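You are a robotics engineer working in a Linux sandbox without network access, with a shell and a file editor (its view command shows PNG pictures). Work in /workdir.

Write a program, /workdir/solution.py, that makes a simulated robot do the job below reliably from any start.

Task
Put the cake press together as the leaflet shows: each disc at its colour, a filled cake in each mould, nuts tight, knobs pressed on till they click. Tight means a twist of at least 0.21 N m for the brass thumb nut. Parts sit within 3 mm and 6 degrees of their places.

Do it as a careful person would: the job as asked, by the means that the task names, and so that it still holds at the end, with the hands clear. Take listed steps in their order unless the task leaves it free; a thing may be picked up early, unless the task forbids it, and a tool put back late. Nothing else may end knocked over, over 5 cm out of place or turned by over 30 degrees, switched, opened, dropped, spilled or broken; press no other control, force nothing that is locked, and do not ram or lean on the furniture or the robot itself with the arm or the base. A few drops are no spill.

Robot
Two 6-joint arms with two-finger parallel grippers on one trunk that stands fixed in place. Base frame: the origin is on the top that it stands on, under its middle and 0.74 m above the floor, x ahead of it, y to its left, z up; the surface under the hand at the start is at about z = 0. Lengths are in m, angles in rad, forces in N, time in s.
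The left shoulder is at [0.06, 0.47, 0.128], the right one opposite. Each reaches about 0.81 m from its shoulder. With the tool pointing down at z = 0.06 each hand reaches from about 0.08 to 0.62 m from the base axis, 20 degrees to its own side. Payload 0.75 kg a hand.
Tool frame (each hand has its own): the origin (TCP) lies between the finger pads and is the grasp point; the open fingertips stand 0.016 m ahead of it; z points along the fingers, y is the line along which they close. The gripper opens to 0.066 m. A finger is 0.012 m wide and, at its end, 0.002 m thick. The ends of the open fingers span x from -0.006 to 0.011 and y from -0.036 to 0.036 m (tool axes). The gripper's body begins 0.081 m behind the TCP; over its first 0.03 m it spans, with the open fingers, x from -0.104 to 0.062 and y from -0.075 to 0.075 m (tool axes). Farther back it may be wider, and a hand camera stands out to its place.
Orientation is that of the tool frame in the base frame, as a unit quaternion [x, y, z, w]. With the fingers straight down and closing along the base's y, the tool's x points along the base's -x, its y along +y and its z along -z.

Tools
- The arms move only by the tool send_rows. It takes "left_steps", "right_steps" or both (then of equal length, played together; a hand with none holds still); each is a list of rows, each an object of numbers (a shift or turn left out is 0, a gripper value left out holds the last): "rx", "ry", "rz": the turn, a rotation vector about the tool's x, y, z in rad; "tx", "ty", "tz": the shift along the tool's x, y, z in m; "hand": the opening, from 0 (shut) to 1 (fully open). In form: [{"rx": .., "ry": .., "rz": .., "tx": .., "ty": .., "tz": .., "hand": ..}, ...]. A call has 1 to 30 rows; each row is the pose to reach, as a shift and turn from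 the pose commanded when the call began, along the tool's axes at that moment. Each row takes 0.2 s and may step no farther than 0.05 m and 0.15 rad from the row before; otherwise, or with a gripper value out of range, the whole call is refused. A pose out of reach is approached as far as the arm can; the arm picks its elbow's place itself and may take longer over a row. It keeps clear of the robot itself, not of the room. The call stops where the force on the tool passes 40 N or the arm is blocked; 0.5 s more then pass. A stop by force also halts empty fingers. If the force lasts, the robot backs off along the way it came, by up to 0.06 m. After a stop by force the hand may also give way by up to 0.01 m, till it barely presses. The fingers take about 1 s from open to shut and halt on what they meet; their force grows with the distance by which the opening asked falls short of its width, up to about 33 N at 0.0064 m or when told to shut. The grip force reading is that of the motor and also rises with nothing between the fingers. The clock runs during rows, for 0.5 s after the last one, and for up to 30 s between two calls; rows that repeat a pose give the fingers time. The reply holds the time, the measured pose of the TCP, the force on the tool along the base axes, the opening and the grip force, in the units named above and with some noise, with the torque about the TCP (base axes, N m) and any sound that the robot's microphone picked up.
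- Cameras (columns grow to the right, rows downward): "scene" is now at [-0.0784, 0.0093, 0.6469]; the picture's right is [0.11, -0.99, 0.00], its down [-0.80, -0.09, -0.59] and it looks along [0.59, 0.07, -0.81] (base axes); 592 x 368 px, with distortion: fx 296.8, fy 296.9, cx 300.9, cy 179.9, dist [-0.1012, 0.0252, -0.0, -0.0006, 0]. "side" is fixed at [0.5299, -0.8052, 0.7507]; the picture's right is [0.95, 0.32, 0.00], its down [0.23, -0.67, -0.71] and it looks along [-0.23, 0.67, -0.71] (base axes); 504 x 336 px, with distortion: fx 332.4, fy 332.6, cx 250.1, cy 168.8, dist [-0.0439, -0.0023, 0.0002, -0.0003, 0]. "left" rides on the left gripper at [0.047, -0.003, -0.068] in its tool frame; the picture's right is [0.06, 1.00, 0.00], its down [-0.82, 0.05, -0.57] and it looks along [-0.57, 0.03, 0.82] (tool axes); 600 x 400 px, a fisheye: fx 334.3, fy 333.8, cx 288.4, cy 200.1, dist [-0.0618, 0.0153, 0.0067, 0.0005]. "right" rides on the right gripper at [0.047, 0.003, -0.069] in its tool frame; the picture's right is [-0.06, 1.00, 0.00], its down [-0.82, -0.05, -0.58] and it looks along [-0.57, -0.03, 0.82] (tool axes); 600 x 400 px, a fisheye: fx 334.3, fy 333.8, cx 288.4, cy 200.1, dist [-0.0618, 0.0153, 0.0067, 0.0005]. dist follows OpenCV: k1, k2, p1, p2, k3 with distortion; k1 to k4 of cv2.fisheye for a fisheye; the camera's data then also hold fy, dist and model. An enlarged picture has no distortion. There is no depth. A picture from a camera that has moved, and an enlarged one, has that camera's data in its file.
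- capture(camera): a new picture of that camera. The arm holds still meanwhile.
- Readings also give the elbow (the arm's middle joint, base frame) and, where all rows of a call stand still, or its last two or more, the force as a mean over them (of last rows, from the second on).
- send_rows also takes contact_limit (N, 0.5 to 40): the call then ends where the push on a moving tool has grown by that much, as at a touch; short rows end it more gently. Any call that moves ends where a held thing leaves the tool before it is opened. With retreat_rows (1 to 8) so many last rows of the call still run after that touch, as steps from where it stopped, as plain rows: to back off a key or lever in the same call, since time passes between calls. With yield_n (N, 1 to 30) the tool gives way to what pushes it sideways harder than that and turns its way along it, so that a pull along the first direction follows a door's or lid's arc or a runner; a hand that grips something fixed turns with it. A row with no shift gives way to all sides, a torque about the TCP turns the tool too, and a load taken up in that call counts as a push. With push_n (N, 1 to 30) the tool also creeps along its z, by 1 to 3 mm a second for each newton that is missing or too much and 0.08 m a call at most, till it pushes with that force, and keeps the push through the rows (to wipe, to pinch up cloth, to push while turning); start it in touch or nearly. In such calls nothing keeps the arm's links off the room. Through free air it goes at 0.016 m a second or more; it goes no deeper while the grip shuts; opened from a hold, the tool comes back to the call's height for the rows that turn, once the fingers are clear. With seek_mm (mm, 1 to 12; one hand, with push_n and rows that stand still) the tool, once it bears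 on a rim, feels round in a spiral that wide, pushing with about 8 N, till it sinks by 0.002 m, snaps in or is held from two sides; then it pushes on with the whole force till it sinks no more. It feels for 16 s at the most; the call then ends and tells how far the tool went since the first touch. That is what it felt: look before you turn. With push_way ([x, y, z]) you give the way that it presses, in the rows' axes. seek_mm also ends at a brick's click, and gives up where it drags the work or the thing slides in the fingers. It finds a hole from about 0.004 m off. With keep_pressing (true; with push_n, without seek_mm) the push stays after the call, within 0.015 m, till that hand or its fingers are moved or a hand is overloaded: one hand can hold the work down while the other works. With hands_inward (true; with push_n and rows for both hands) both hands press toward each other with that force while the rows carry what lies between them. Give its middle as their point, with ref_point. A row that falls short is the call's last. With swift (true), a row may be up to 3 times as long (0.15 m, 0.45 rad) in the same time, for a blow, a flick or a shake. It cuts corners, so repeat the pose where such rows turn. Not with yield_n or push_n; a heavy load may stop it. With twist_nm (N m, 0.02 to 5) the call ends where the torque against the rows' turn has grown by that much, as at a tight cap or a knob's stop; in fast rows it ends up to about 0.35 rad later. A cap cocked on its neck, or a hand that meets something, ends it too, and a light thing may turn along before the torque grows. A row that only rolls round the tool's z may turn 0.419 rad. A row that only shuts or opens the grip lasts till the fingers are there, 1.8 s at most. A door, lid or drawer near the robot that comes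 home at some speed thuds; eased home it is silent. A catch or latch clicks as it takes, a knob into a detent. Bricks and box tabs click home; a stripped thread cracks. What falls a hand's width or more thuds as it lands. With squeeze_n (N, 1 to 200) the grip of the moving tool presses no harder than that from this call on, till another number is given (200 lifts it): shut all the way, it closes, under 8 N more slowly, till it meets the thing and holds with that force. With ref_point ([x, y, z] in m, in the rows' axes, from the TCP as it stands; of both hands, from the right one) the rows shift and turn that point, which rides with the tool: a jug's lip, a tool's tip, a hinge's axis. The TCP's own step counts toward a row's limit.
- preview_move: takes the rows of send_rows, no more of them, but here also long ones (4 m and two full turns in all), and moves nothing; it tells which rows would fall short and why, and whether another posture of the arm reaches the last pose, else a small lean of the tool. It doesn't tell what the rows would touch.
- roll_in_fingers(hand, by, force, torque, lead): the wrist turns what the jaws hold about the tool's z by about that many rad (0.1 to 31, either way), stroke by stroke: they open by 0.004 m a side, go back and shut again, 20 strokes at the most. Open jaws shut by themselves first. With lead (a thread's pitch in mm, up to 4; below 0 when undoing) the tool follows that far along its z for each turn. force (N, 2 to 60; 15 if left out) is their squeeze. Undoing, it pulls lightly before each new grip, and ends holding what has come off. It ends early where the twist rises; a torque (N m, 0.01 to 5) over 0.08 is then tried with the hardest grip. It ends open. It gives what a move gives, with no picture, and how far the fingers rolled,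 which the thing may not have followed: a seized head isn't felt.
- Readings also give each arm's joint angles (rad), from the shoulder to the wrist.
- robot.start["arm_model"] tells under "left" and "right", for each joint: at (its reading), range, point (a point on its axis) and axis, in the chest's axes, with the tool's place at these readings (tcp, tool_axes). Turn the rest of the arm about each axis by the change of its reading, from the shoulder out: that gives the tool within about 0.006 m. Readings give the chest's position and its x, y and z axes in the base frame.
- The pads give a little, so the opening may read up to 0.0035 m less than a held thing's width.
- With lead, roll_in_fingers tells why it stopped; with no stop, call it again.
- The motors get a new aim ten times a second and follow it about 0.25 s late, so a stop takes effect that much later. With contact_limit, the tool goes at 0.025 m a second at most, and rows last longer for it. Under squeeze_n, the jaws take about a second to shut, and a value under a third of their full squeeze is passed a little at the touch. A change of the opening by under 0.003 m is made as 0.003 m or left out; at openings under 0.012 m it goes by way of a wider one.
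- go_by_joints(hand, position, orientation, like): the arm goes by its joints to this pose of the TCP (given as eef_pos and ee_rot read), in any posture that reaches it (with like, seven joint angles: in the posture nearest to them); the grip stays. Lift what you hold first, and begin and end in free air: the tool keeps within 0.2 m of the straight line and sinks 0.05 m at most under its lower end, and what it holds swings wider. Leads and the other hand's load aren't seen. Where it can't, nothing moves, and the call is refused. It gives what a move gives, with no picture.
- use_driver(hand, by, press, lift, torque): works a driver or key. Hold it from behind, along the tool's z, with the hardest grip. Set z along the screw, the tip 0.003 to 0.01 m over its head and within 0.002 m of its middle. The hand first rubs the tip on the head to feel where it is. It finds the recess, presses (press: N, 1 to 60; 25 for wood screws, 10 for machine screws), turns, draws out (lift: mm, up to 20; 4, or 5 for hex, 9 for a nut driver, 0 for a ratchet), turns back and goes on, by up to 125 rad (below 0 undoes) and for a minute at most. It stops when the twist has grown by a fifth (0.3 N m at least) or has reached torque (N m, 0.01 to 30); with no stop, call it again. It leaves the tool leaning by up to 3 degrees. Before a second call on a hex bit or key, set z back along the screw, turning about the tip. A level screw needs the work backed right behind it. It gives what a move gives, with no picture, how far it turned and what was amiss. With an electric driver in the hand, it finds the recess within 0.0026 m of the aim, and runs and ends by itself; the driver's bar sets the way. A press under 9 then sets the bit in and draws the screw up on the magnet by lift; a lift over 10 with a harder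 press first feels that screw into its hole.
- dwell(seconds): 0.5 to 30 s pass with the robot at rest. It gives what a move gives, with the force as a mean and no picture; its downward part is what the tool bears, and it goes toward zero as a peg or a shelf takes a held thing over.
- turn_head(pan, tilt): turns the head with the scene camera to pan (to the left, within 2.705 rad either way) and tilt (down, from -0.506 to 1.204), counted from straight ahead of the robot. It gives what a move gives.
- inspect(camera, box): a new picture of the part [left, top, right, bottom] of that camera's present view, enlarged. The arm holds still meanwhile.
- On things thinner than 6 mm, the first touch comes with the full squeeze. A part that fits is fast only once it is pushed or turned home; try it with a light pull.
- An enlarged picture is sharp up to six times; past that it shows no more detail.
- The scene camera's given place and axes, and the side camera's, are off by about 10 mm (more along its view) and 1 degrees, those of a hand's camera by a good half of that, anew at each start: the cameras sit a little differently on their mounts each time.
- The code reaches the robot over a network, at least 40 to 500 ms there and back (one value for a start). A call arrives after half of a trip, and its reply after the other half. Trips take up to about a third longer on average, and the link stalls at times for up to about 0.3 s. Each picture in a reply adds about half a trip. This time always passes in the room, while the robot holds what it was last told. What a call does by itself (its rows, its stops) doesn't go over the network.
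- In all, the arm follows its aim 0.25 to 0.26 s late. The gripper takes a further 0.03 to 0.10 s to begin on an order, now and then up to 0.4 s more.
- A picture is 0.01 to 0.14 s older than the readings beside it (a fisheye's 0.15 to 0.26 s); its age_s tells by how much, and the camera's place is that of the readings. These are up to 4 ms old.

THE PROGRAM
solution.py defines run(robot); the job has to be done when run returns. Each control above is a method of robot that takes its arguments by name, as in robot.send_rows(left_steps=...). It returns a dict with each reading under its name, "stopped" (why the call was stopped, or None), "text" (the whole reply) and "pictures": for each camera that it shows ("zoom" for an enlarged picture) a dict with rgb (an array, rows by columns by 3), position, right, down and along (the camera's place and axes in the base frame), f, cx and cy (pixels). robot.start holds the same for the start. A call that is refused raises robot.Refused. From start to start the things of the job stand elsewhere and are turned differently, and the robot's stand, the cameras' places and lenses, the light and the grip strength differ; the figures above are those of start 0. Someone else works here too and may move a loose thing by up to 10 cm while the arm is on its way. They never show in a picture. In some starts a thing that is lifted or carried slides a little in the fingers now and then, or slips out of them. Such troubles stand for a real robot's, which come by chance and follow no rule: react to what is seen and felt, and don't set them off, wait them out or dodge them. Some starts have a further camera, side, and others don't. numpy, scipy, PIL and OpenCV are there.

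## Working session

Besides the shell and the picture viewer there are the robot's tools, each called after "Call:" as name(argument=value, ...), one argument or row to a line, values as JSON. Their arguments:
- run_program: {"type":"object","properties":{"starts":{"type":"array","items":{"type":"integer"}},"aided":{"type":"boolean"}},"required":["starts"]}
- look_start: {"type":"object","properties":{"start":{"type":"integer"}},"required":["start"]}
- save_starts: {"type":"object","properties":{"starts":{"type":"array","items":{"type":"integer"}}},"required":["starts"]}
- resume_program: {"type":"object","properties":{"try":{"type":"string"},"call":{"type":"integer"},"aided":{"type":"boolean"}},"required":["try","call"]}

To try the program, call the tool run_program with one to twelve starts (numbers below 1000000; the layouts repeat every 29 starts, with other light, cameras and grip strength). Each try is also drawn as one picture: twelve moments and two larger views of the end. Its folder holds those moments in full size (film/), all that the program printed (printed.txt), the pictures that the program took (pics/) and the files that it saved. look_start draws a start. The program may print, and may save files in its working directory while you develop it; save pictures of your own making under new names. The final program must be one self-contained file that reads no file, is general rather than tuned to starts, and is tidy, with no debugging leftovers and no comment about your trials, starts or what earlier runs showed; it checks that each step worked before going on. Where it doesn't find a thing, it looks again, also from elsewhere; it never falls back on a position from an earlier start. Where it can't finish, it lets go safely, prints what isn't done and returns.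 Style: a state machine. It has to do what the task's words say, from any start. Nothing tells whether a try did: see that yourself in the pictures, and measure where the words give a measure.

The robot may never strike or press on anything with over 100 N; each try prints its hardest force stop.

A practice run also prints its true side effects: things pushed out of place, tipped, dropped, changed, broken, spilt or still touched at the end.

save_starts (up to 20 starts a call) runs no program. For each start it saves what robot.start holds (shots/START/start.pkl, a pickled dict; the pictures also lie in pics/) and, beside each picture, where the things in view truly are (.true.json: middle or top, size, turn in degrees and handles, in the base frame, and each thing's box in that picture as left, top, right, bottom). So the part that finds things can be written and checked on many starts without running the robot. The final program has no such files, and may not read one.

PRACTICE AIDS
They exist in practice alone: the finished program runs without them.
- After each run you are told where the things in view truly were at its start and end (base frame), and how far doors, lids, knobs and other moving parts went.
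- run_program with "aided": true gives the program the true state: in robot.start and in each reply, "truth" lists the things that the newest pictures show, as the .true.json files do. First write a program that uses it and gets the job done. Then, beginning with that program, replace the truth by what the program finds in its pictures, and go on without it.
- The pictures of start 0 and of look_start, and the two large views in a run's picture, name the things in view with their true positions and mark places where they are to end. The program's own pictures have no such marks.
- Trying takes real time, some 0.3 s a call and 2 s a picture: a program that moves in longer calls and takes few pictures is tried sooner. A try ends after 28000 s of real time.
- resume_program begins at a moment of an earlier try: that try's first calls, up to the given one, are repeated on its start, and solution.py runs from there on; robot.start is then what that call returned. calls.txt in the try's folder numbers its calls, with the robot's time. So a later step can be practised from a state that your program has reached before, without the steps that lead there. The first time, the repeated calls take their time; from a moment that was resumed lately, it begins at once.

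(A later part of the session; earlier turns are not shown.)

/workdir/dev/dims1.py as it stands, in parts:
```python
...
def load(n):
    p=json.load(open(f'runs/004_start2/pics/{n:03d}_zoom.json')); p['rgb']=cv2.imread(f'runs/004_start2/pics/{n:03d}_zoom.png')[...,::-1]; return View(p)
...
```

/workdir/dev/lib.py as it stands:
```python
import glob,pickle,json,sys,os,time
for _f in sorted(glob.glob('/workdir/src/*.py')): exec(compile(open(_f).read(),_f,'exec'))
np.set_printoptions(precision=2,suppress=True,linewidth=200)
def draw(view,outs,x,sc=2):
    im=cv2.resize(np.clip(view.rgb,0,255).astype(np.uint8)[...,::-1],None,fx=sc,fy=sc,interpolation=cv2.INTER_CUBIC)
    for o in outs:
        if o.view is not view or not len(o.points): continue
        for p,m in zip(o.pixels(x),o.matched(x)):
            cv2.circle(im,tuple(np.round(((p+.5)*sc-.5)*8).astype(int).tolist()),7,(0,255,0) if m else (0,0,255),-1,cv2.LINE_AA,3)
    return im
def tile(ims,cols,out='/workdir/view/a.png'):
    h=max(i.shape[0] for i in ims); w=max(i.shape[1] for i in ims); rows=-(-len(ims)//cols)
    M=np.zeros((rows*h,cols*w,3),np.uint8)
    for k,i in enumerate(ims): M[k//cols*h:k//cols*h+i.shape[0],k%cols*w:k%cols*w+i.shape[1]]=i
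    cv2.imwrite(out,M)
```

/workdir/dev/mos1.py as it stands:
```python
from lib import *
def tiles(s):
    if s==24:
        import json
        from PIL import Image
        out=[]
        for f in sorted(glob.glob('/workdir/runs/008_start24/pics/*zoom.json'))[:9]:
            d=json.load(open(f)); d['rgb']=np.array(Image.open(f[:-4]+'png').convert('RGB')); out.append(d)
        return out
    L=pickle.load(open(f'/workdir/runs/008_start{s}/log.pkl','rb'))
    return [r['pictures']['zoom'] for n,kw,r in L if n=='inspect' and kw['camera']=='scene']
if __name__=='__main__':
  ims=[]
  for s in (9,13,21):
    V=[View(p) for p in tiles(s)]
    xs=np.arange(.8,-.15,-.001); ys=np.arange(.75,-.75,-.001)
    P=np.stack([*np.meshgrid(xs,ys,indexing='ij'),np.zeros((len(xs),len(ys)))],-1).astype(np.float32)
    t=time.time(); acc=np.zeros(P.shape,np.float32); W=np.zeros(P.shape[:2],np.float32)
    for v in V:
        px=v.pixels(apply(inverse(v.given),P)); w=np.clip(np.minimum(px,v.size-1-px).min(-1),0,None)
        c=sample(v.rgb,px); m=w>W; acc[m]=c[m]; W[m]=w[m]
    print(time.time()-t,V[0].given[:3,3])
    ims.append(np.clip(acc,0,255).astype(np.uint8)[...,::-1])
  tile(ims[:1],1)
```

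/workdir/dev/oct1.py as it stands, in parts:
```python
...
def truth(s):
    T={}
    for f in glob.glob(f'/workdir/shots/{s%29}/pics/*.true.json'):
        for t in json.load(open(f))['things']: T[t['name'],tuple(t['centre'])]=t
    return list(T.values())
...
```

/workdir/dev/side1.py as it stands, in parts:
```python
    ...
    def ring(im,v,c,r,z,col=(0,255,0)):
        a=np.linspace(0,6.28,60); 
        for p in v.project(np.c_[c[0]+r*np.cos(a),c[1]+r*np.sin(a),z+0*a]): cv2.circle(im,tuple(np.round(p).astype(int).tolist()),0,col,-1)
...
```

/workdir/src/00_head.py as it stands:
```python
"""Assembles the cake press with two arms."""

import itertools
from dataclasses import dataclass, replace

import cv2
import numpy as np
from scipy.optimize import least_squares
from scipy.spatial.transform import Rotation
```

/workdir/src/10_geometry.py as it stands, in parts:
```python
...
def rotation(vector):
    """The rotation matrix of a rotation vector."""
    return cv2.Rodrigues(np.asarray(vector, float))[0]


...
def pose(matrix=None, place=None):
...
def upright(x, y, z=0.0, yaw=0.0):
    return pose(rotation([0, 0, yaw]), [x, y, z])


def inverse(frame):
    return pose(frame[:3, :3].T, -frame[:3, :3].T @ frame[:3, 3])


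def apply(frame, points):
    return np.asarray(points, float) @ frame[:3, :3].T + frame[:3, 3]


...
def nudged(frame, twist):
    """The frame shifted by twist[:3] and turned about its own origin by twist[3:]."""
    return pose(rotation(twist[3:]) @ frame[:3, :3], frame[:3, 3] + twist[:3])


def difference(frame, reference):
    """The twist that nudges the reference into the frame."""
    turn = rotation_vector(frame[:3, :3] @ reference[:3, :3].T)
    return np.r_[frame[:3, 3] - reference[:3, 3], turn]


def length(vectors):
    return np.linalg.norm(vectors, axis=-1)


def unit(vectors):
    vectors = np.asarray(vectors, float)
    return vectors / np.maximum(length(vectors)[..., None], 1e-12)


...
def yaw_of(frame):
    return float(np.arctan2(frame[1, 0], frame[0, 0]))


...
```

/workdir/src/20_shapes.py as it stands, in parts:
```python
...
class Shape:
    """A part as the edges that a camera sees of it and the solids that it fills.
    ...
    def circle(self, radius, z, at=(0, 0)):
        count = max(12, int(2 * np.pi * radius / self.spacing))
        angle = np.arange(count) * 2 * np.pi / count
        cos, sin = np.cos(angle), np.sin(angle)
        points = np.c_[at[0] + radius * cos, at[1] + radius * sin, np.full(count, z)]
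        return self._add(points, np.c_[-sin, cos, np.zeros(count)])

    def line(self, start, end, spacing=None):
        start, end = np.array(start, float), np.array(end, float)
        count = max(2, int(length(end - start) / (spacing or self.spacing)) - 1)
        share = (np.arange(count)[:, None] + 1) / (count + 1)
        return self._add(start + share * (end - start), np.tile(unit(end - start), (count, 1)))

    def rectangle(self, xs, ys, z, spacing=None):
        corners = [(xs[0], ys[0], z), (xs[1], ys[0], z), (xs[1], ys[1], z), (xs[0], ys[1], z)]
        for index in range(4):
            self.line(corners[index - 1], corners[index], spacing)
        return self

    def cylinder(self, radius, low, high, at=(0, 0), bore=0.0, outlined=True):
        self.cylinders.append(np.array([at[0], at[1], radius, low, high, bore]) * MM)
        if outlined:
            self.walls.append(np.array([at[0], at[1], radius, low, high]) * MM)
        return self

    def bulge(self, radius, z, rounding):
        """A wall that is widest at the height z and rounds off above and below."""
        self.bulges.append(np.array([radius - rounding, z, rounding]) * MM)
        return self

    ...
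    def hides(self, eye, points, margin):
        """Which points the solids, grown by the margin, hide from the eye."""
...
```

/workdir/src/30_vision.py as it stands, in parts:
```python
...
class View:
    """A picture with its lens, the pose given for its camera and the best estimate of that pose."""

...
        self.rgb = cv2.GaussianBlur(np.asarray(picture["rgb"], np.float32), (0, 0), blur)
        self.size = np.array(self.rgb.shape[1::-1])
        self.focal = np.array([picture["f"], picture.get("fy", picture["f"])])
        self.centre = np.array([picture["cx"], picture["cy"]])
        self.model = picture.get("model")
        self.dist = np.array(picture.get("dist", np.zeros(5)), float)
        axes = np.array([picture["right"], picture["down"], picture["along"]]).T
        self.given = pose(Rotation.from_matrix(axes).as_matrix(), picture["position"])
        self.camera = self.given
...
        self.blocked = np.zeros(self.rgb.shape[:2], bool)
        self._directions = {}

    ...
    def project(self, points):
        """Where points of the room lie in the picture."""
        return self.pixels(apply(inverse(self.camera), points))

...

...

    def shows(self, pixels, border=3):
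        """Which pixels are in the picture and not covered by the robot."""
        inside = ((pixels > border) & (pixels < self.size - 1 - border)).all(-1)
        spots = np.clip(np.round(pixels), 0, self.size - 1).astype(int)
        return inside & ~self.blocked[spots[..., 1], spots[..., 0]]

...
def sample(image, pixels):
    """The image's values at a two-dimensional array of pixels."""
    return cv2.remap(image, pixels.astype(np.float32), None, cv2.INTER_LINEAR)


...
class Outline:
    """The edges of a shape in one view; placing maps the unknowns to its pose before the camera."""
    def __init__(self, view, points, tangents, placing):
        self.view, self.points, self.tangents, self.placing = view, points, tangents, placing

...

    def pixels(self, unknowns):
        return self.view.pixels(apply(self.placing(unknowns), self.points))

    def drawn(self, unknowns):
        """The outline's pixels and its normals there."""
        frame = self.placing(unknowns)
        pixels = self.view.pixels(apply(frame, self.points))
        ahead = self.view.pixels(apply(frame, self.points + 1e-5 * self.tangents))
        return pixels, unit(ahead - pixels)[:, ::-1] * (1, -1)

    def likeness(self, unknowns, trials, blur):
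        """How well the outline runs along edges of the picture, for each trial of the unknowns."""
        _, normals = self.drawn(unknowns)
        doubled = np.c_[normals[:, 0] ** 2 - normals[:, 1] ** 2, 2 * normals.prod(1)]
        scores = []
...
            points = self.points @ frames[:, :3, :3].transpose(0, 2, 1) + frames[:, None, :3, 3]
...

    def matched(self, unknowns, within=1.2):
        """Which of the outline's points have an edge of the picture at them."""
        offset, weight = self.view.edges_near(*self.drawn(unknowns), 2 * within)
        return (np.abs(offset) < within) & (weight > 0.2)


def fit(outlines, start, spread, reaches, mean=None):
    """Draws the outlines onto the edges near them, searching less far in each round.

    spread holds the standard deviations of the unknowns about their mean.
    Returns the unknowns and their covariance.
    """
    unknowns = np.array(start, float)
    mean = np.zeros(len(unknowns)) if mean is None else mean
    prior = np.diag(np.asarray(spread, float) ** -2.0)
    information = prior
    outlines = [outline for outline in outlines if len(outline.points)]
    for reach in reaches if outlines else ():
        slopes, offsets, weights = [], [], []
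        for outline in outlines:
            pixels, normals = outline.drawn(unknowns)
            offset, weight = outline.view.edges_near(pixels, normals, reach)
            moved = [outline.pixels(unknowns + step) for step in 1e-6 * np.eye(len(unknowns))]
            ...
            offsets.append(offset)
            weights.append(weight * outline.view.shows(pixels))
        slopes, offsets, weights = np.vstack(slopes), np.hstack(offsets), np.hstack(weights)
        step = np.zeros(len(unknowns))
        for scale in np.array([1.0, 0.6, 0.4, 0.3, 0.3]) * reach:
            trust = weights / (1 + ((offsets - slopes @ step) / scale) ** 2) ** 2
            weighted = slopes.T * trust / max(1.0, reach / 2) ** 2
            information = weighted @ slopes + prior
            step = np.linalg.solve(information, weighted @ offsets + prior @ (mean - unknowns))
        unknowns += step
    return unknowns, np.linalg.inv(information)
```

View /workdir/view/a.png

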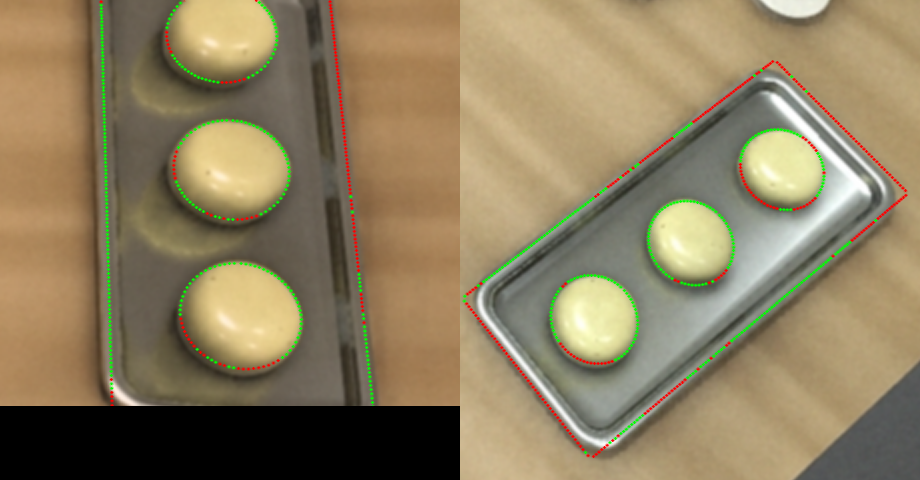

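```bash
cd /workdir
cat > src/25_parts.py <<'E'


STATIONS = (82, 0, -82)
POSTS = (138, -138)
MARK_X = -43
SHOULDERS = {"left": (60, 470), "right": (60, -470)}


def plate_shape():
    shape = Shape().box((-55.9, 42.1), (-158.1, 158.1), (0, 15.8)).box((-13, 13), (-180, 180), (0, 9))
    for z in (1.4, 15.1):
        shape.rectangle((-55.3, 41.4), (-157.5, 157.5), z, spacing=3)
    for y in STATIONS:
        shape.rectangle((MARK_X - 8, MARK_X + 8.1), (y - 22, y + 22), 16.4)
        shape.cylinder(4.8, 16, 20, (0, y)).cylinder(3.15, 16, 22.3, (0, y), outlined=False)
        shape.circle(4.8, 20, (0, y)).circle(3.15, 22.3, (0, y))
    for y in POSTS:
        shape.cylinder(9, 16, 102.1, (0, y)).cylinder(3.8, 102.1, 124, (0, y))
        shape.circle(9, 16.3, (0, y)).circle(9, 102.1, (0, y)).circle(3, 125, (0, y))
    return shape


def bar_shape():
    shape = Shape().box((-16, 16), (-155, 155), (0, 12))
    for z in (0, 12):
        shape.rectangle((-16, 16), (-155, 155), z, spacing=3)
    for y in STATIONS + POSTS:
        shape.circle(7.05 if y in STATIONS else 4.7, 12, (0, y))
    return shape


def stand_shape():
    """The fixed parts of the robot: the feet of the arms and the pole of the head."""
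    shape = Shape().cylinder(50, 0, 55, outlined=False).box((-35, 40), (-35, 35), (0, 110))
    for z in range(100, 600, 50):
        shape.cylinder(32, z, z + 50, (34 - 0.35 * z, 0), outlined=False)
    for x, y in SHOULDERS.values():
        inward = -np.sign(y)
        shape.cylinder(100, 0, 10, (x, y), outlined=False).cylinder(72, 0, 85, (x, y), outlined=False)
        shape.cylinder(60, 0, 165, (x, y), outlined=False).box((x - 200, x), (y - 55, y + 55), (0, 80))
        shape.line((x - 42, y + inward * 101.3, 0), (x + 42, y + inward * 101.3, 0))
        shape.line((x - 42, y + inward * 101.3, 0), (x - 88, y + inward * 55.3, 0))
        shape.line((x + 42, y + inward * 101.3, 0), (x + 101.3, y + inward * 42, 0))
        shape.line((x + 101.5, y - 42, 10), (x + 101.5, y + 42, 10))
    return shape


PLATE = plate_shape()
STAND = stand_shape()
TRAY = Shape().box((-128, 128), (-55, 55), (0, 4))
for _side in (-1, 1):
    TRAY.box(sorted((_side * 116, _side * 128)), (-55, 55), (0, 12))
    TRAY.box((-128, 128), sorted((_side * 44, _side * 55)), (0, 12))
LEAFLET = Shape().box((-3, 100), (-215, 215), (0, 300))
LEAFLET_LEAN = 33 * DEG
WALL = Shape().box((750, 900), (-900, 900), (0, 900))
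TABLE = np.array([[-0.075, -0.64], [0.74, 0.64]])
WOOD = np.array([0.75, 0.60, 0.40])


@dataclass(frozen=True, eq=False)
class Kind:
    """A kind of part: what it looks like, how it is held and where it goes (m)."""

    name: str
    shape: Shape
    places: tuple   # along the plate, in mm
    ring: tuple     # radius and height of its clearest circle
    width: float    # between the fingers
    hold: float     # height of the fingertips over its underside
    seat: float     # height of its underside when in place
    entry: float    # height of its underside where it meets what it fits onto
    mass: float


DISC = Kind("disc", Shape().cylinder(25.6, 1.2, 11.7).cylinder(23.8, 11.7, 14, outlined=False)
            .circle(25.6, 1.2).circle(25.6, 11.7).circle(23.8, 14),
            STATIONS, (0.0255, 0.012), width=0.0512, hold=0.004, seat=0.016, entry=0.0225, mass=0.03)
MOULD = Kind("mould", Shape().cylinder(28.9, 0, 50, bore=26.55)
             .circle(28.9, 0).circle(26.55, 0).circle(28.9, 50).circle(26.55, 50),
             STATIONS, (0.028, 0.05), width=0.0578, hold=0.032, seat=0.016, entry=0.03, mass=0.08)
CAKE = Kind("cake", Shape().cylinder(24, 0, 25, outlined=False).bulge(23.9, 12.3, 12.3),
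            STATIONS, (0.026, 0.013), width=0.048, hold=0.008, seat=0.03, entry=0.066, mass=0.04)
PLUNGER = Kind("plunger", Shape().cylinder(25.6, 0.5, 11.7).cylinder(5.95, 11.7, 101)
               .cylinder(3.85, 101, 110).cylinder(2, 110, 114, outlined=False)
               .circle(25.6, 0.5).circle(25.6, 11.7).circle(5.95, 11.7).circle(5.95, 101),
               STATIONS, (0.0256, 0.0117), width=0.0119, hold=0.06, seat=0.056, entry=0.066, mass=0.06)
BAR = Kind("bar", bar_shape(),
           (0,), (0.007, 0.012), width=0.032, hold=0.003, seat=0.102, entry=0.17, mass=0.25)
NUT = Kind("nut", Shape(1.5).cylinder(14.3, 7.8, 18.1).cylinder(9, 0, 7.8)
           .circle(14.3, 7.8).circle(14.3, 18.1).circle(4.3, 18.1),
           POSTS, (0.0143, 0.018), width=0.029, hold=0.007, seat=0.114, entry=0.125, mass=0.04)
KNOB = Kind("knob", Shape(1.5).cylinder(15.9, 10.8, 19.8).cylinder(14, 19.8, 25, outlined=False)
            .cylinder(9, 0, 10.8, outlined=False).circle(15.9, 10.8).circle(15.9, 19.8).circle(14, 25),
            STATIONS, (0.0165, 0.018), width=0.032, hold=0.01, seat=0.157, entry=0.17, mass=0.02)
KINDS = (DISC, MOULD, CAKE, PLUNGER, BAR, NUT, KNOB)


@dataclass(eq=False)
class Thing:
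    """A shape at a pose in the room."""

    shape: Shape
    frame: np.ndarray
    kind: Kind = None
    colour: np.ndarray = None
    match: float = 0.0   # the share of its outline that a picture bore out

    @property
    def place(self):
        return self.frame[:3, 3]

    def distance(self, points):
        return self.shape.distance(apply(inverse(self.frame), points))
E
cat > src/35_measure.py <<'E'


def visible_edges(thing, view, others=()):
    """The thing's edges, in the room's frame, that the view shows past the other things."""
    eye = view.camera[:3, 3]
    points, tangents = thing.shape.outline(apply(inverse(thing.frame), eye))
    points, tangents = apply(thing.frame, points), tangents @ thing.frame[:3, :3].T
    seen = view.shows(view.project(points))
    for other in others:
        if other is not thing and seen.any():
            back = inverse(other.frame)
            seen[seen] = ~other.shape.hides(apply(back, eye), apply(back, points[seen]), 1.5 * MM)
    return points[seen], tangents[seen]


def twists(**spans):
    """All twists that combine the given values of x, y, z, rx, ry and rz."""
    return np.array(list(itertools.product(
        *(spans.get(name, (0,)) for name in ("x", "y", "z", "rx", "ry", "rz")))), float)


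def span(limit, step):
    return np.arange(-round(limit / step), round(limit / step) + 1) * step


def measure(thing, view, spread, others=(), trials=None, axes=np.eye(3), blur=2.0, tries=1):
    """The thing where the view shows it.

    It may shift along and turn about the given axes, each by about its spread. The fit
    begins with those of the trial twists that look most like the picture.
    """
    others = [other for other in others if other is not thing]

    def outline_at(frame):
        pivot = pose(axes, frame[:3, 3])
        points, tangents = visible_edges(replace(thing, frame=frame), view, others)
        before = inverse(view.camera) @ pivot
        outline = Outline(view, apply(inverse(pivot), points), tangents @ axes,
                          lambda twist: before @ nudged(np.eye(4), twist))
        return outline, lambda twist: pivot @ nudged(np.eye(4), twist) @ inverse(pivot) @ frame

    outline, moved = outline_at(thing.frame)
    starts = [np.zeros(6)]
    if trials is not None and len(outline.points):
        starts = trials[np.argsort(-outline.thinned(150).likeness(np.zeros(6), trials, blur))[:tries]]
    best = replace(thing, match=0.0)
    for start in starts:
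        frame, gone = moved(start), start
        for reaches in ((2.5 * blur, 2 * blur, 1.5 * blur, 3), (3, 2, 2, 1.5)):
            near, move = outline_at(frame)
            twist, _ = fit([near], np.zeros(6), np.maximum(spread, 1e-7), reaches, -gone)
            frame, gone = move(twist), gone + twist
        if len(near.points) >= 12:
            match = near.matched(twist).sum() / (len(near.points) + 6)
            if match > best.match:
                best = replace(thing, frame=frame, match=match)
    return best


def colour_at(view, points):
    """The median colour at points of the room, with the table's wood as the measure."""
    pixels = view.project(np.reshape(points, (1, -1, 3)))
    return np.median(sample(view.rgb, pixels)[0], 0) * view.gain


def hue_gap(colour, other):
    """The angle between two colours, whatever their brightness."""
    return float(np.arccos(np.clip(unit(colour + 0.02) @ unit(other + 0.02), -1, 1)))


def colour_of(thing, view):
    radius, height = thing.kind.ring
    if thing.kind is BAR:
        radius = 0.012 / 0.65
    return colour_at(view, apply(thing.frame, Shape().circle(650 * radius, 1000 * height).points))


def colour_suits(kind, colour):
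    """Whether a part of this kind can have that colour."""
    red, green, blue = colour
    return {DISC: colour.min() < 0.55 * colour.max() and hue_gap(colour, WOOD) > 0.17 and colour.max() > 0.25,
            MOULD: hue_gap(colour, WOOD) < 0.2 and 0.1 < red < 0.75,
            CAKE: green > 0.45 and 0.82 * red < green and 0.45 * green < blue < 0.85 * green,
            PLUNGER: blue > 0.52 and blue > 0.85 * green,
            BAR: blue > 0.75 * green and green > 0.3,
            NUT: red > 0.25 and blue < 0.8 * green and green > 0.5 * red,
            KNOB: colour.max() < 0.35 and blue > 0.6 * red}[kind]


def from_above(views):
    """The table as views from one eye show it, redrawn at a millimetre a pixel."""
    eye = views[0].camera[:3, 3]
    low, high = TABLE[0] - 0.03, TABLE[1] + 0.05
    xs, ys = (np.arange(high[axis], low[axis], -MM) for axis in (0, 1))
    grid = np.dstack([*np.meshgrid(xs, ys, indexing="ij"), np.zeros((len(xs), len(ys)))])
    rgb, depth = np.zeros(grid.shape, np.float32), np.zeros(grid.shape[:2])
    for view in views:
        pixels = view.project(grid)
        inside = np.minimum(pixels, view.size - 1 - pixels).min(-1) * view.shows(pixels, 1)
        better = inside > depth
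        rgb[better], depth[better] = sample(view.rgb, pixels)[better], inside[better]
    plan = View({"rgb": rgb, "f": eye[2] / MM, "position": eye,
                 "cx": (high[1] - eye[1]) / MM, "cy": (high[0] - eye[0]) / MM,
                 "right": (0, -1, 0), "down": (-1, 0, 0), "along": (0, 0, -1)}, blur=0.3)
    plan.blocked = cv2.dilate(np.uint8(depth <= 0), np.ones((5, 5))) > 0
    colours = rgb[~plan.blocked][::17]
    warm = colours[colours[:, 0] > 1.2 * colours[:, 2] + 10]
    plan.gain = WOOD / np.median(warm if len(warm) else colours, 0)
    return plan


def ring_centres(plan, radius, height, count):
    """Where the table from above looks most like a circle of that radius and height."""
    eye = plan.camera[:3, 3]
    size = radius / MM * eye[2] / (eye[2] - height)
    x, y = np.meshgrid(*[span(size + 6, 1)] * 2)
    band = np.exp(-0.5 * ((np.hypot(x, y) - size) / 1.5) ** 2)
    angle = 2 * np.arctan2(y, x)
    score = sum(cv2.filter2D(plan.directions(1.0)[..., index], -1, band * wave(angle))
                for index, wave in enumerate((np.cos, np.sin)))
    rows, columns = np.nonzero((score == cv2.dilate(score, np.ones((15, 15)))) & (score > 0))
    best = np.argsort(-score[rows, columns])[:count]
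    return plan.on_level(np.c_[columns[best], rows[best]], height)


def find_parts(plan, kind, fixtures):
    """The parts of a kind that stand on the table or the tray, the likeliest first."""
    radius, height = kind.ring
    floor = 0.004 if kind is CAKE else 0.0
    trials = twists(x=span(0.006, 0.002), y=span(0.006, 0.002))
    if kind is BAR:
        trials = twists(rz=span(np.pi / 2, 0.5 * DEG))
    spread = (0.01, 0.01, 0, 0, 0, kind is BAR)
    found = []
    for x, y, _ in ring_centres(plan, radius, floor + height, 30):
        guess = Thing(kind.shape, upright(x, y, floor), kind)
        if ((TABLE[0] < (x, y)) & ((x, y) < TABLE[1])).all():
            part = measure(guess, plan, spread, fixtures, trials)
            part.colour = colour_of(part, plan)
            if part.match > 0.35 and colour_suits(kind, part.colour):
                found.append(part)
    return sorted(found, key=lambda part: -part.match)
E
python3 - <<'E'
p='/workdir/src/30_vision.py'; s=open(p).read()
s=s.replace("def __init__(self, picture):","def __init__(self, picture, blur=0.7):").replace("(0, 0), 0.7)","(0, 0), blur)")
s=s.replace("""        self.camera = self.given
""","""        self.camera = self.given
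        self.gain = np.ones(3)
""")
s=s.replace('''    def shows(self''','''    def on_level(self, pixels, height):
        """The points of the room at that height which the pixels show."""
        rays, eye = self.rays(pixels) @ self.camera[:3, :3].T, self.camera[:3, 3]
        return eye + rays * (height - eye[2]) / rays[:, 2:]

    def shows(self''')
s=s.replace('''    def pixels(self, unknowns):''','''    def thinned(self, count):
        step = max(1, len(self.points) // count)
        return Outline(self.view, self.points[::step], self.tangents[::step], self.placing)

    def pixels(self, unknowns):''')
s=s.replace('''        frames = np.array([self.placing(trial) for trial in trials])
        points = self.points @ frames[:, :3, :3].transpose(0, 2, 1) + frames[:, None, :3, 3]
        return (sample(self.view.directions(blur), self.view.pixels(points)) * doubled).sum((1, 2))
''','''        scores = []
        for batch in np.array_split(trials, len(trials) // 2000 + 1):
            frames = np.array([self.placing(trial) for trial in batch])
            points = self.points @ frames[:, :3, :3].transpose(0, 2, 1) + frames[:, None, :3, 3]
            directions = sample(self.view.directions(blur), self.view.pixels(points))
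            scores.append((directions * doubled).sum((1, 2)))
        return np.concatenate(scores)
''')
open(p,'w').write(s)
p='/workdir/src/00_head.py'; s=open(p).read().replace("dataclass, field","dataclass, replace"); open(p,'w').write(s)
E
cat > dev/sur1.py <<'E'
from oct1 import *
cors=pickle.load(open('oct1.pkl','rb'))
for s in (9,13,21,24):
    V=[View(p) for p in tiles(s)]
    for v in V: v.camera=cors[s]@v.given
    t=time.time(); plan=from_above(V); print(s,'t',round(time.time()-t,1),WOOD/plan.gain)
    for k in KINDS:
        t=time.time(); F=find_parts(plan,k,[Thing(STAND,np.eye(4))]); T=np.array([q['centre'][:2] for q in truth(s) if q['name'].endswith(k.name)]+[[9,9]])
        print(' ',k.name,round(time.time()-t,1),' | '.join('%.2f %s %s'%(p.match,('%.1f'%(length(T-p.place[:2]).min()*1000)) if length(T-p.place[:2]).min()<.02 else np.round(p.place[:2]*1000).astype(int),np.round(p.colour*100).astype(int)) for p in F[:5]))
E
cd dev; python3 sur1.py
```

```text
9 t 1.3 [167.04 130.94  89.92]
  disc 0.5 0.84 0.2 [84 25 20] | 0.81 0.3 [99 75 17]
  mould 0.4 0.85 0.2 [47 37 24] | 0.84 0.4 [41 33 22] | 0.81 0.2 [47 37 24]
  cake 0.3 0.79 [314 248] [37 62 35] | 0.72 0.6 [97 88 58] | 0.71 0.5 [96 87 56] | 0.70 0.4 [101  91  59] | 0.46 [695 -40] [68 62 52]
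  plunger 0.4 0.86 0.3 [101  93  80] | 0.85 0.3 [101  93  80] | 0.84 0.9 [113 105  93] | 0.79 0.2 [105  97  84]
  bar 0.6 0.99 0.8 [73 68 60] | 0.65 [409  91] [72 67 60] | 0.64 [442 -70] [70 65 58]
  nut 0.3 0.92 [ 155 -195] [77 56 16] | 0.89 [  74 -104] [114 104  49] | 0.88 [319 253] [38 64 36] | 0.42 [ 380 -369] [102  92  60]
  knob 0.3 0.79 0.3 [25 23 21] | 0.76 0.2 [19 17 15]
13 t 1.3 [177.59 147.41 104.5 ]
  disc 0.5 0.89 0.4 [85 27 21] | 0.79 0.1 [105  83  21]
  mould 0.4 0.88 0.7 [40 32 21] | 0.84 0.2 [43 34 22] | 0.79 0.5 [43 34 23] | 0.36 [273 290] [60 48 31]
  cake 0.3 0.82 0.6 [96 86 56] | 0.73 0.2 [96 88 58] | 0.70 0.6 [98 89 59] | 0.63 [304 204] [29 52 28]
  plunger 0.4 0.89 0.3 [106  99  87] | 0.83 0.5 [105  98  86] | 0.80 0.3 [105  97  85]
  bar 0.6 0.99 0.1 [108 104  97] | 0.67 [169 -83] [107 101  94] | 0.67 [141  79] [107 102  96]
  nut 0.3 0.91 [306 206] [31 52 29] | 0.90 [ 238 -253] [60 42 12] | 0.85 [ 244 -319] [54 38 10] | 0.41 [ 358 -325] [105  97  66]
  knob 0.3 0.79 0.2 [25 23 21] | 0.77 0.3 [24 22 20]
21 t 1.2 [171.08 140.53  94.89]
  disc 0.5 0.86 0.4 [85 26 21] | 0.80 0.8 [103  79  17]
  mould 0.4 0.77 0.4 [40 32 21] | 0.76 0.6 [39 32 21] | 0.70 1.1 [44 35 23]
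  cake 0.3 0.78 0.4 [101  92  61] | 0.72 [347 127] [35 63 34] | 0.71 0.2 [86 78 50] | 0.56 0.5 [96 88 57]
  plunger 0.4 0.84 0.5 [111 106  94] | 0.80 0.3 [109 102  90] | 0.78 0.2 [111 104  91]
  bar 0.6 0.99 0.7 [112 109 107] | 0.65 [119  16] [112 109 107] | 0.64 [ 176 -138] [109 104  98]
  nut 0.3 0.89 [ 188 -312] [61 44 12] | 0.87 [ 238 -374] [55 39 10] | 0.86 [348 129] [38 63 36] | 0.40 [ 283 -529] [92 84 56] | 0.38 [ 251 -500] [49 46 31]
  knob 0.3 0.81 0.5 [26 24 22] | 0.80 0.5 [25 23 21] | 0.79 0.5 [25 23 21] | 0.79 0.6 [25 23 22]
24 t 1.2 [145.86 128.55  94.26]
  disc 0.5 0.85 0.4 [89 27 23] | 0.83 0.4 [110  85  20]
  mould 0.4 0.85 1.1 [43 35 24] | 0.81 0.3 [43 35 23] | 0.79 0.5 [40 33 22] | 0.38 [255 400] [61 50 35]
  cake 0.3 0.80 1.9 [102  93  62] | 0.79 [240 347] [37 62 36] | 0.76 2.6 [94 86 57] | 0.70 1.3 [96 88 59] | 0.40 [ 140 -357] [83 68 48]
  plunger 0.4 0.89 0.3 [105  98  86] | 0.82 0.3 [109 102  89] | 0.79 0.3 [105  97  85] | 0.40 [714  27] [74 68 58]
  bar 0.6 0.99 0.2 [103  99  92] | 0.66 [208 -17] [104  99  92] | 0.64 [208 147] [93 89 83]
  nut 0.3 0.93 [ 225 -142] [70 51 15] | 0.80 [ 53 -77] [128 112  53] | 0.77 [247 352] [34 63 34] | 0.48 [ 404 -270] [109 100  68] | 0.38 [ 413 -281] [106  97  65]
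  knob 0.3 0.81 0.7 [27 25 24] | 0.80 0.2 [26 24 23] | 0.78 0.6 [24 23 21] | 0.78 0.6 [24 23 21]
```

```bash
cd /workdir; cat > src/35_measure.py <<'E'


def visible_edges(thing, view, others):
    """The thing's edges, in the room's frame, that the view shows past the other things."""
    eye = view.camera[:3, 3]
    points, tangents = thing.shape.outline(apply(inverse(thing.frame), eye))
    points, tangents = apply(thing.frame, points), tangents @ thing.frame[:3, :3].T
    seen = view.shows(view.project(points))
    for other in others:
        if other is not thing and seen.any():
            back = inverse(other.frame)
            seen[seen] = ~other.shape.hides(apply(back, eye), apply(back, points[seen]), 1.5 * MM)
    return np.hstack([points, tangents])[seen]


def span(limit, step):
    return np.arange(-round(limit / step), round(limit / step) + 1) * step


def twists(**spans):
    """All twists that combine the given values of x, y, z, rx, ry and rz."""
    values = [spans.get(name, (0,)) for name in ("x", "y", "z", "rx", "ry", "rz")]
    return np.array(list(itertools.product(*values)), float)


def register(things, view, pivot, spread, others=(), trials=None, blur=2.0, tries=1):
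    """The motion that brings the things to where the view shows them.

    They may shift along and turn about the pivot's axes, each by about its spread. The fit
    begins with the trial twists that look most like the picture. Returns the motion, the
    share of the outline that the picture bears out, and the twist's covariance.
    """
    others = [other for other in others if other not in things]
    spread = np.maximum(spread, 1e-7)
    before, back = inverse(view.camera) @ pivot, inverse(pivot)

    def motion(twist):
        return pivot @ nudged(np.eye(4), twist) @ back

    def outline_at(twist):
        moved = [thing.moved(motion(twist)) for thing in things]
        edges = np.vstack([visible_edges(thing, view, moved + others) for thing in moved])
        undo = back @ inverse(motion(twist))
        return Outline(view, apply(undo, edges[:, :3]), edges[:, 3:] @ undo[:3, :3].T,
                       lambda unknowns: before @ nudged(np.eye(4), unknowns))

    starts = [np.zeros(6)]
    if trials is not None:
        outline = outline_at(starts[0]).thinned(200)
        if len(outline.points):
            starts = trials[np.argsort(-outline.likeness(starts[0], trials, blur))[:tries]]
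    best = np.eye(4), 0.0, np.diag(spread ** 2)
    for twist in starts:
        for reaches in ((2.5 * blur, 2 * blur, 1.5 * blur, 3), (3, 2, 2, 1.5)):
            outline = outline_at(twist)
            twist, covariance = fit([outline], twist, spread, reaches)
        if len(outline.points) >= 12:
            match = outline.matched(twist).sum() / (len(outline.points) + 6)
            if match > best[1]:
                best = motion(twist), match, covariance
    return best


def measure(thing, view, spread, others=(), axes=None, **search):
    """The thing where the view shows it; it turns about its own origin."""
    motion, match, _ = register([thing], view, pose(axes, thing.place), spread, others, **search)
    return replace(thing.moved(motion), match=match)


def colour_at(view, points):
    """The median colour at points of the room, with the table's wood as the measure."""
    pixels = view.project(np.reshape(points, (1, -1, 3)))
    return np.median(sample(view.rgb, pixels)[0], 0) * view.gain


def hue_gap(colour, other):
    """The angle between two colours, whatever their brightness."""
    return float(np.arccos(np.clip(unit(np.add(colour, 0.02)) @ unit(np.add(other, 0.02)), -1, 1)))


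def colour_of(part, view):
    radius, height = (0.018, 0.012) if part.kind is BAR else part.kind.ring
    return colour_at(view, apply(part.frame, Shape().circle(0.65 * radius / MM, height / MM).points))


def colour_suits(kind, colour):
    """Whether a part of this kind can have that colour."""
    bright = colour.max()
    return {DISC: bright > 0.25 and colour.min() < 0.7 * bright and hue_gap(colour, WOOD) > 0.15,
            MOULD: 0.1 < bright < 0.75 and hue_gap(colour, WOOD) < 0.2,
            CAKE: bright > 0.5 and hue_gap(colour, (0.97, 0.88, 0.57)) < 0.08,
            PLUNGER: bright > 0.65 and hue_gap(colour, (1, 0.95, 0.86)) < 0.1,
            BAR: bright > 0.35 and hue_gap(colour, (1, 0.96, 0.9)) < 0.12,
            NUT: bright > 0.25 and hue_gap(colour, (0.8, 0.67, 0.27)) < 0.2,
            KNOB: bright < 0.45 and hue_gap(colour, (1, 0.95, 0.88)) < 0.15}[kind]


def from_above(views):
    """The table as views from one eye show it, redrawn at a millimetre a pixel."""
    eye = views[0].camera[:3, 3]
    low, high = TABLE[0] - 0.03, TABLE[1] + 0.05
    xs, ys = (np.arange(high[axis], low[axis], -MM) for axis in (0, 1))
    grid = np.dstack([*np.meshgrid(xs, ys, indexing="ij"), np.zeros((len(xs), len(ys)))])
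    rgb, depth = np.zeros(grid.shape, np.float32), np.zeros(grid.shape[:2])
    for view in views:
        pixels = view.project(grid)
        inside = np.minimum(pixels, view.size - 1 - pixels).min(-1) * view.shows(pixels, 1)
        better = inside > depth
        rgb[better], depth[better] = sample(view.rgb, pixels)[better], inside[better]
    plan = View({"rgb": rgb, "f": eye[2] / MM, "position": eye,
                 "cx": (high[1] - eye[1]) / MM, "cy": (high[0] - eye[0]) / MM,
                 "right": (0, -1, 0), "down": (-1, 0, 0), "along": (0, 0, -1)}, blur=0.3)
    plan.blocked = cv2.dilate(np.uint8(depth <= 0), np.ones((5, 5))) > 0
    colours = rgb[~plan.blocked][::17]
    warm = colours[colours[:, 0] > 1.2 * colours[:, 2] + 10]
    plan.gain = WOOD / np.median(warm if len(warm) else colours, 0)
    return plan


def ring_centres(plan, radius, height, count):
    """Where the table from above looks most like a circle of that radius and height."""
    eye = plan.camera[:3, 3]
    size = radius / MM * eye[2] / (eye[2] - height)
    x, y = np.meshgrid(*[span(size + 6, 1)] * 2)
    band = np.exp(-0.5 * ((np.hypot(x, y) - size) / 2) ** 2)
    angle = 2 * np.arctan2(y, x)
    score = sum(cv2.filter2D(plan.directions(1.0)[..., index], -1, band * wave(angle))
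                for index, wave in enumerate((np.cos, np.sin)))
    rows, columns = np.nonzero((score == cv2.dilate(score, np.ones((21, 21)))) & (score > 0))
    best = np.argsort(-score[rows, columns])[:count]
    return plan.on_level(np.c_[columns[best], rows[best]], height)


def on_table(places, margin=0.0):
    places = np.asarray(places)[..., :2]
    return ((TABLE[0] + margin < places) & (places < TABLE[1] - margin)).all(-1)


def find_upright(plan, kind, fixtures):
    """What looks like parts of a kind that stand on the table or the tray."""
    radius, height = kind.ring
    floor = TRAY_FLOOR if kind is CAKE else 0.0
    trials = twists(x=span(0.008, 0.002), y=span(0.008, 0.002))
    if kind is BAR:
        trials = twists(rz=span(np.pi / 2, 0.5 * DEG))
    found = []
    for x, y, _ in ring_centres(plan, radius, floor + height, 150):
        part = Thing(kind.shape, upright(x, y, floor), kind)
        if on_table(part.place) and colour_suits(kind, colour_of(part, plan)):
            part = measure(part, plan, (0.01, 0.01, 0, 0, 0, 3 * (kind is BAR)), fixtures, trials=trials)
            part.colour = colour_of(part, plan)
            if part.match > 0.45 and colour_suits(kind, part.colour):
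                found.append(part)
    return found
E
cat > src/50_bench.py <<'E'


# ---------------------------------------------------------------------------
# What stands where on the table
# ---------------------------------------------------------------------------

class Setback(Exception):
    """A step did not have the result it should."""


class Bench:
    """The plate, the fixtures and the parts, as last seen."""

    def __init__(self, robot):
        self.robot = robot
        self.stand = Thing(STAND, np.eye(4))
        self.plate = None
        self.marks = []
        self.furniture = [self.stand, Thing(WALL, np.eye(4))]
        self.loose = []
        self.seated = {}
        self.head_error = np.eye(4)

    @property
    def fixtures(self):
        return [*self.furniture, self.plate, *self.seated.values()]

    @property
    def things(self):
        return self.fixtures + self.loose

    def seat_of(self, kind, index):
        return self.plate.frame @ upright(0, kind.places[index] * MM, kind.seat)

    def missing(self, kind):
        """How many parts of a kind are neither in place nor known to lie on the table."""
        return len(kind.places) - sum(thing.kind is kind for thing in self.things)

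    def enlarged(self, box):
        view = View(self.robot.inspect(camera="scene", box=[int(edge) for edge in box])["pictures"]["zoom"])
        view.camera = self.head_error @ view.given
        return view

    def overview(self):
        """The table from above, pieced together from enlarged pictures of the head's camera."""
        size = View(self.robot.start["pictures"]["scene"]).size
        corners = [np.array(corner) * size * 0.317 for corner in itertools.product(range(3), repeat=2)]
        tiles = [self.enlarged([*corner, *(corner + 0.365 * size)]) for corner in corners]
        if self.plate is None:
            self.find_plate(from_above(tiles))
            for tile in tiles:
                tile.camera = self.head_error @ tile.given
        return from_above(tiles)

    def find_plate(self, plan):
        """Finds the plate and, by it and the feet of the arms, how the head's camera truly sits."""
        shifts = span(0.045, 0.003)
        trials = twists(x=shifts, y=shifts, z=span(0.024, 0.008), rz=span(3 * DEG, DEG))
        motion, match, _ = register([self.stand], plan, upright(0.06, 0), (0.03, 0.03, 0.02, 0, 0, 0.03),
                                    trials=trials, blur=3)
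        camera = inverse(motion) @ plan.camera

        bluish = (plan.rgb * plan.gain) @ (-1, 0, 1) > 0
        cover = cv2.blur(np.float32(bluish & ~plan.blocked), (320, 100))
        row, column = np.unravel_index(cover.argmax(), cover.shape)
        x, y, _ = plan.on_level([column, row], 0.016)[0]
        shifts = span(0.03, 0.003)
        trials = twists(x=shifts, y=shifts, rz=span(20 * DEG, DEG))
        plate = measure(Thing(PLATE, upright(x + 0.007, y)), plan, (0.03, 0.03, 0.02, 0.03, 0.03, 0.3),
                        trials=trials, blur=3, tries=3)
        if min(match, plate.match) < 0.3:
            raise Setback("the base plate was not found")

        x, y, _ = apply(inverse(motion), plate.place)
        placings = ((self.stand.moved(motion), lambda twist: inverse(nudged(camera, twist[:6]))),
                    (plate, lambda twist: inverse(nudged(camera, twist[:6]))
                     @ upright(x + twist[6], y + twist[7], 0, twist[8])))
        outlines, pixels = [], []
        for thing, placing in placings:
            edges = visible_edges(thing, plan, ())
            pixels.append(plan.project(edges[:, :3]))
            outlines.append(Outline(plan, apply(inverse(thing.frame), edges[:, :3]),
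                                    edges[:, 3:] @ thing.frame[:3, :3], placing))
        spread = np.array([0.03] * 8 + [1.0])
        twist = least_squares(lambda twist: np.concatenate(
            [(outline.pixels(twist) - seen).ravel() for outline, seen in zip(outlines, pixels)]
            + [twist / spread]), np.zeros(9)).x
        twist, _ = fit(outlines, twist, spread, (5, 4, 3, 3, 2, 2, 1.5))
        self.head_error = nudged(camera, twist[:6]) @ inverse(plan.camera)
        self.plate = Thing(PLATE, upright(x + twist[6], y + twist[7], 0, twist[8]))

    def read_marks(self, plan):
        patches = [[(MARK_X, y + aside, 16) for aside in range(-12, 13, 4)] for y in STATIONS]
        self.marks = [colour_at(plan, apply(self.plate.frame, np.array(patch) * MM)) for patch in patches]

    def find_leaflet(self, plan):
        """The leaflet is the largest pale patch behind the plate; its lower edge is on the table."""
        colours = plan.rgb * plan.gain
        pale = (colours[..., 2] > 0.78 * colours[..., 1]) & (colours[..., 1] > 0.5)
        pale = cv2.morphologyEx(np.uint8(pale), cv2.MORPH_CLOSE, np.ones((5, 5)))
        x, y = self.plate.place[:2]
        guesses = []
        for front in np.arange(x + 0.08, TABLE[1, 0], 0.002):
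            ys = np.arange(*TABLE[:, 1], 0.002)
            row = sample(pale, plan.project(np.c_[np.full(len(ys), front), ys, 0 * ys][None]))[0]
            cover = np.convolve(row, np.ones(210) / 210, "same")
            if cover.max() > 0.9:
                guesses.append((front, np.median(ys[cover == cover.max()])))
        if guesses:
            self.furniture.append(Thing(LEAFLET, upright(*guesses[0]) @ pose(rotation([0, LEAFLET_LEAN, 0]))))

    def find_tray(self):
        """The tray lies under the row of cakes."""
        cakes = np.array([part.place[:2] for part in self.loose if part.kind is CAKE])
        if len(cakes) == len(CAKE.places):
            way = np.linalg.svd(cakes - cakes.mean(0))[2][0]
            self.furniture.append(Thing(TRAY, upright(*cakes.mean(0), 0, np.arctan2(way[1], way[0]))))

    def take_stock(self, plan):
        """Adds what the plan shows of the missing parts, the best matches first."""
        found = [part for kind in KINDS if self.missing(kind)
                 for part in find_upright(plan, kind, self.fixtures)]
        for part in sorted(found, key=lambda part: -part.match):
            core = apply(part.frame, [0, 0, 0.006])
            free = all(thing.distance(core) > 0.008 for thing in self.things if thing.shape is not TRAY)
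            if free and self.missing(part.kind):
                self.loose.append(part)
E
python3 - <<'E'
p='/workdir/src/25_parts.py'; s=open(p).read()
s=s.replace('''    def distance(self, points):
        return self.shape''','''    def moved(self, motion):
        return replace(self, frame=motion @ self.frame)

    def distance(self, points):
        return self.shape''')
s=s.replace('''TRAY = Shape().box((-128, 128), (-55, 55), (0, 4))
for _side in (-1, 1):
    TRAY.box(sorted((_side * 116, _side * 128)), (-55, 55), (0, 12))
    TRAY.box((-128, 128), sorted((_side * 44, _side * 55)), (0, 12))
''','''TRAY = tray_shape()
TRAY_FLOOR = 0.004
''').replace('''def stand_shape():''','''def tray_shape():
    shape = Shape().box((-128, 128), (-55, 55), (0, 4))
    for side in (-1, 1):
        shape.box(sorted((side * 116, side * 128)), (-55, 55), (0, 12))
        shape.box((-128, 128), sorted((side * 44, side * 55)), (0, 12))
    return shape


def stand_shape():''')
s=s.replace("cylinder(100, 0, 10, (x, y)","cylinder(101, 0, 10, (x, y)")
open(p,'w').write(s)
p='/workdir/src/30_vision.py'; s=open(p).read()
s=s.replace("def fit(outlines, start, spread, reaches, mean=None):","def fit(outlines, start, spread, reaches):").replace("    mean = np.zeros(len(unknowns)) if mean is None else mean\n","").replace("+ prior @ (mean - unknowns))","- prior @ unknowns)").replace("of the unknowns about their mean.","of the unknowns about zero.")
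# normals per trial, so that large turns are scored properly
s=s.replace('''    def likeness(self, unknowns, trials, blur):''','''    def likeness(self, trials, blur):''')
a=s.index("        _, normals = self.drawn(unknowns)\n"); b=s.index("        return np.concatenate(scores)")
s=s[:a]+'''        scores = []
        ends = np.stack([self.points, self.points + 1e-5 * self.tangents])[:, None]
        for batch in np.array_split(trials, len(trials) // 500 + 1):
            frames = np.array([self.placing(trial) for trial in batch])
            pixels, ahead = self.view.pixels(ends @ frames[:, :3, :3].transpose(0, 2, 1)
                                             + frames[:, None, :3, 3])
            x, y = np.moveaxis(ahead - pixels, -1, 0)
            cos, sin = np.moveaxis(sample(self.view.directions(blur), pixels), -1, 0)
            scores.append((((y * y - x * x) * cos - 2 * x * y * sin) / (x * x + y * y + 1e-18)).sum(1))
'''+s[b:]
open(p,'w').write(s)
p='/workdir/src/35_measure.py'; s=open(p).read().replace("likeness(starts[0], trials, blur)","likeness(trials, blur)"); open(p,'w').write(s)
E
cat > dev/sur1.py <<'E'
from oct1 import *
cors=pickle.load(open('oct1.pkl','rb'))
class Fake:
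    def __init__(s,k): s.t=tiles(k); s.start=pickle.load(open(f'/workdir/shots/{k}/start.pkl','rb'))
    def inspect(s,**kw): return {'pictures':{'zoom':s.t.pop(0)}}
for s in (9,13,21,24):
    t=time.time(); b=Bench(Fake(s)); plan=b.overview(); t1=time.time()-t; b.read_marks(plan); b.find_leaflet(plan); b.take_stock(plan); b.find_tray()
    print(s,round(t1,1),round(time.time()-t,1),difference(b.head_error@plan.camera,cors[s]@plan.camera)*1000,b.plate.place*1000,yaw_of(b.plate.frame),[f.place*1000 for f in b.furniture[2:]])
    out=[]
    for p in b.loose:
        T=np.array([q['centre'][:2] for q in truth(s) if q['name'].endswith(p.kind.name)]+[[9,9]]); d=length(T-p.place[:2]).min()
        out.append('%s %.2f %s'%(p.kind.name[:2],p.match,'%.1f'%(d*1000) if d<.02 else np.round(p.place[:2]*1000).astype(int)))
    print('  ',len(out),' | '.join(sorted(out)))
print(np.array(b.marks))
E
cd dev; python3 sur1.py
```

```text
9 5.3 9.6 [ 1.17 -0.55  0.09  0.23  2.08  0.65] [299.41  14.92   0.  ] -9.727949076873732e-05 [array([523.41,   7.  ,   0.  ]), array([ 310.21, -361.46,    0.  ])]
   16 ba 0.99 0.5 | ca 0.68 0.1 | ca 0.73 1.2 | ca 0.74 1.2 | di 0.79 1.9 | di 0.82 1.0 | di 0.82 1.3 | kn 0.80 0.4 | mo 0.83 1.1 | mo 0.86 1.1 | mo 0.86 1.3 | nu 0.89 [  73 -105] | nu 0.92 [ 155 -195] | pl 0.78 1.1 | pl 0.85 1.3 | pl 0.86 1.2
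13 5.5 10.6 [ 1.8   2.65  1.5  -2.58  3.94 -1.92] [299.33 -35.04   0.  ] 8.043715807366974e-05 [array([519.33, -12.  ,   0.  ]), array([ 432.95, -361.24,    0.  ])]
   18 ba 0.99 0.6 | ca 0.71 1.4 | ca 0.78 0.7 | ca 0.80 1.1 | di 0.76 1.1 | di 0.79 1.2 | di 0.83 1.6 | kn 0.77 0.6 | kn 0.78 0.7 | kn 0.79 0.5 | mo 0.80 1.5 | mo 0.84 0.8 | mo 0.89 1.2 | nu 0.85 [ 243 -319] | nu 0.91 [ 237 -253] | pl 0.80 1.2 | pl 0.86 0.7 | pl 0.88 0.9
21 4.8 9.3 [ 0.73  2.65  0.08 -2.99  2.31 -1.28] [299.26 -84.5    0.  ] 0.0011907804442765218 [array([ 527.26, -121.  ,    0.  ]), array([ 363.48, -505.33,    0.  ])]
   18 ba 0.99 1.0 | ca 0.59 1.2 | ca 0.74 0.6 | ca 0.76 0.9 | di 0.79 2.4 | di 0.84 1.1 | di 0.86 1.1 | kn 0.79 1.1 | kn 0.80 0.4 | kn 0.82 1.2 | mo 0.72 1.7 | mo 0.72 2.5 | mo 0.77 2.2 | nu 0.86 [ 237 -374] | nu 0.87 [ 187 -312] | pl 0.77 1.6 | pl 0.82 1.1 | pl 0.83 2.1
24 5.0 9.6 [ 2.54 -0.85  0.86  1.2   4.44  0.31] [299.36  64.72   0.  ] -0.00022241306068498503 [array([523.36,  66.  ,   0.  ]), array([ 469.6 , -319.45,    0.  ])]
   18 ba 0.99 0.5 | ca 0.65 1.1 | ca 0.73 0.4 | ca 0.78 0.3 | di 0.74 0.3 | di 0.80 1.1 | di 0.82 1.7 | kn 0.77 1.0 | kn 0.81 0.5 | kn 0.81 0.9 | mo 0.79 1.7 | mo 0.83 1.1 | mo 0.86 1.5 | nu 0.78 [ 53 -77] | nu 0.92 [ 224 -142] | pl 0.79 1.4 | pl 0.79 1.7 | pl 0.87 0.6
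[[0.88 0.29 0.25]
 [1.16 0.9  0.24]
 [0.35 0.65 0.36]]
```

```bash
cd /workdir/dev; cat > t.py <<'E'
from oct1 import *
cors=pickle.load(open('oct1.pkl','rb'))
for s in (9,13):
    V=[View(p) for p in tiles(s)]
    for v in V: v.camera=cors[s]@v.given
    plan=from_above(V)
    for k in KINDS:
        C=ring_centres(plan,k.ring[0],k.ring[1],3000); o=[]
        for q in truth(s):
            if q['name'].endswith(k.name):
                d=length(C[:,:2]-q['centre'][:2]); i=np.argmax(d<.012); o.append((int(i),round(d[i]*1000)))
                if k is KNOB: o.append(colour_of(Thing(k.shape,upright(*C[i,:2]),k),plan))
        print(s,k.name,o)
E
python3 t.py
```

```text
9 disc [(4, 1), (3, 1), (0, 2)]
9 mould [(1, 1), (2, 0), (0, 1)]
9 cake [(1, 4), (2, 4), (5, 6)]
9 plunger [(7, 2), (6, 0), (8, 1)]
9 bar [(3, 1)]
9 nut []
9 knob [(4, 10), array([0.32, 0.26, 0.17]), (2, 0), array([0.25, 0.23, 0.2 ]), (5, 11), array([0.27, 0.21, 0.14])]
13 disc [(2, 2), (1, 0), (0, 2)]
13 mould [(0, 0), (1, 1), (2, 1)]
13 cake [(4, 3), (3, 5), (5, 8)]
13 plunger [(6, 1), (7, 1), (8, 0)]
13 bar [(3, 0)]
13 nut []
13 knob [(1, 1), array([0.26, 0.23, 0.2 ]), (4, 1), array([0.24, 0.22, 0.21]), (2, 1), array([0.23, 0.2 , 0.19])]
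```

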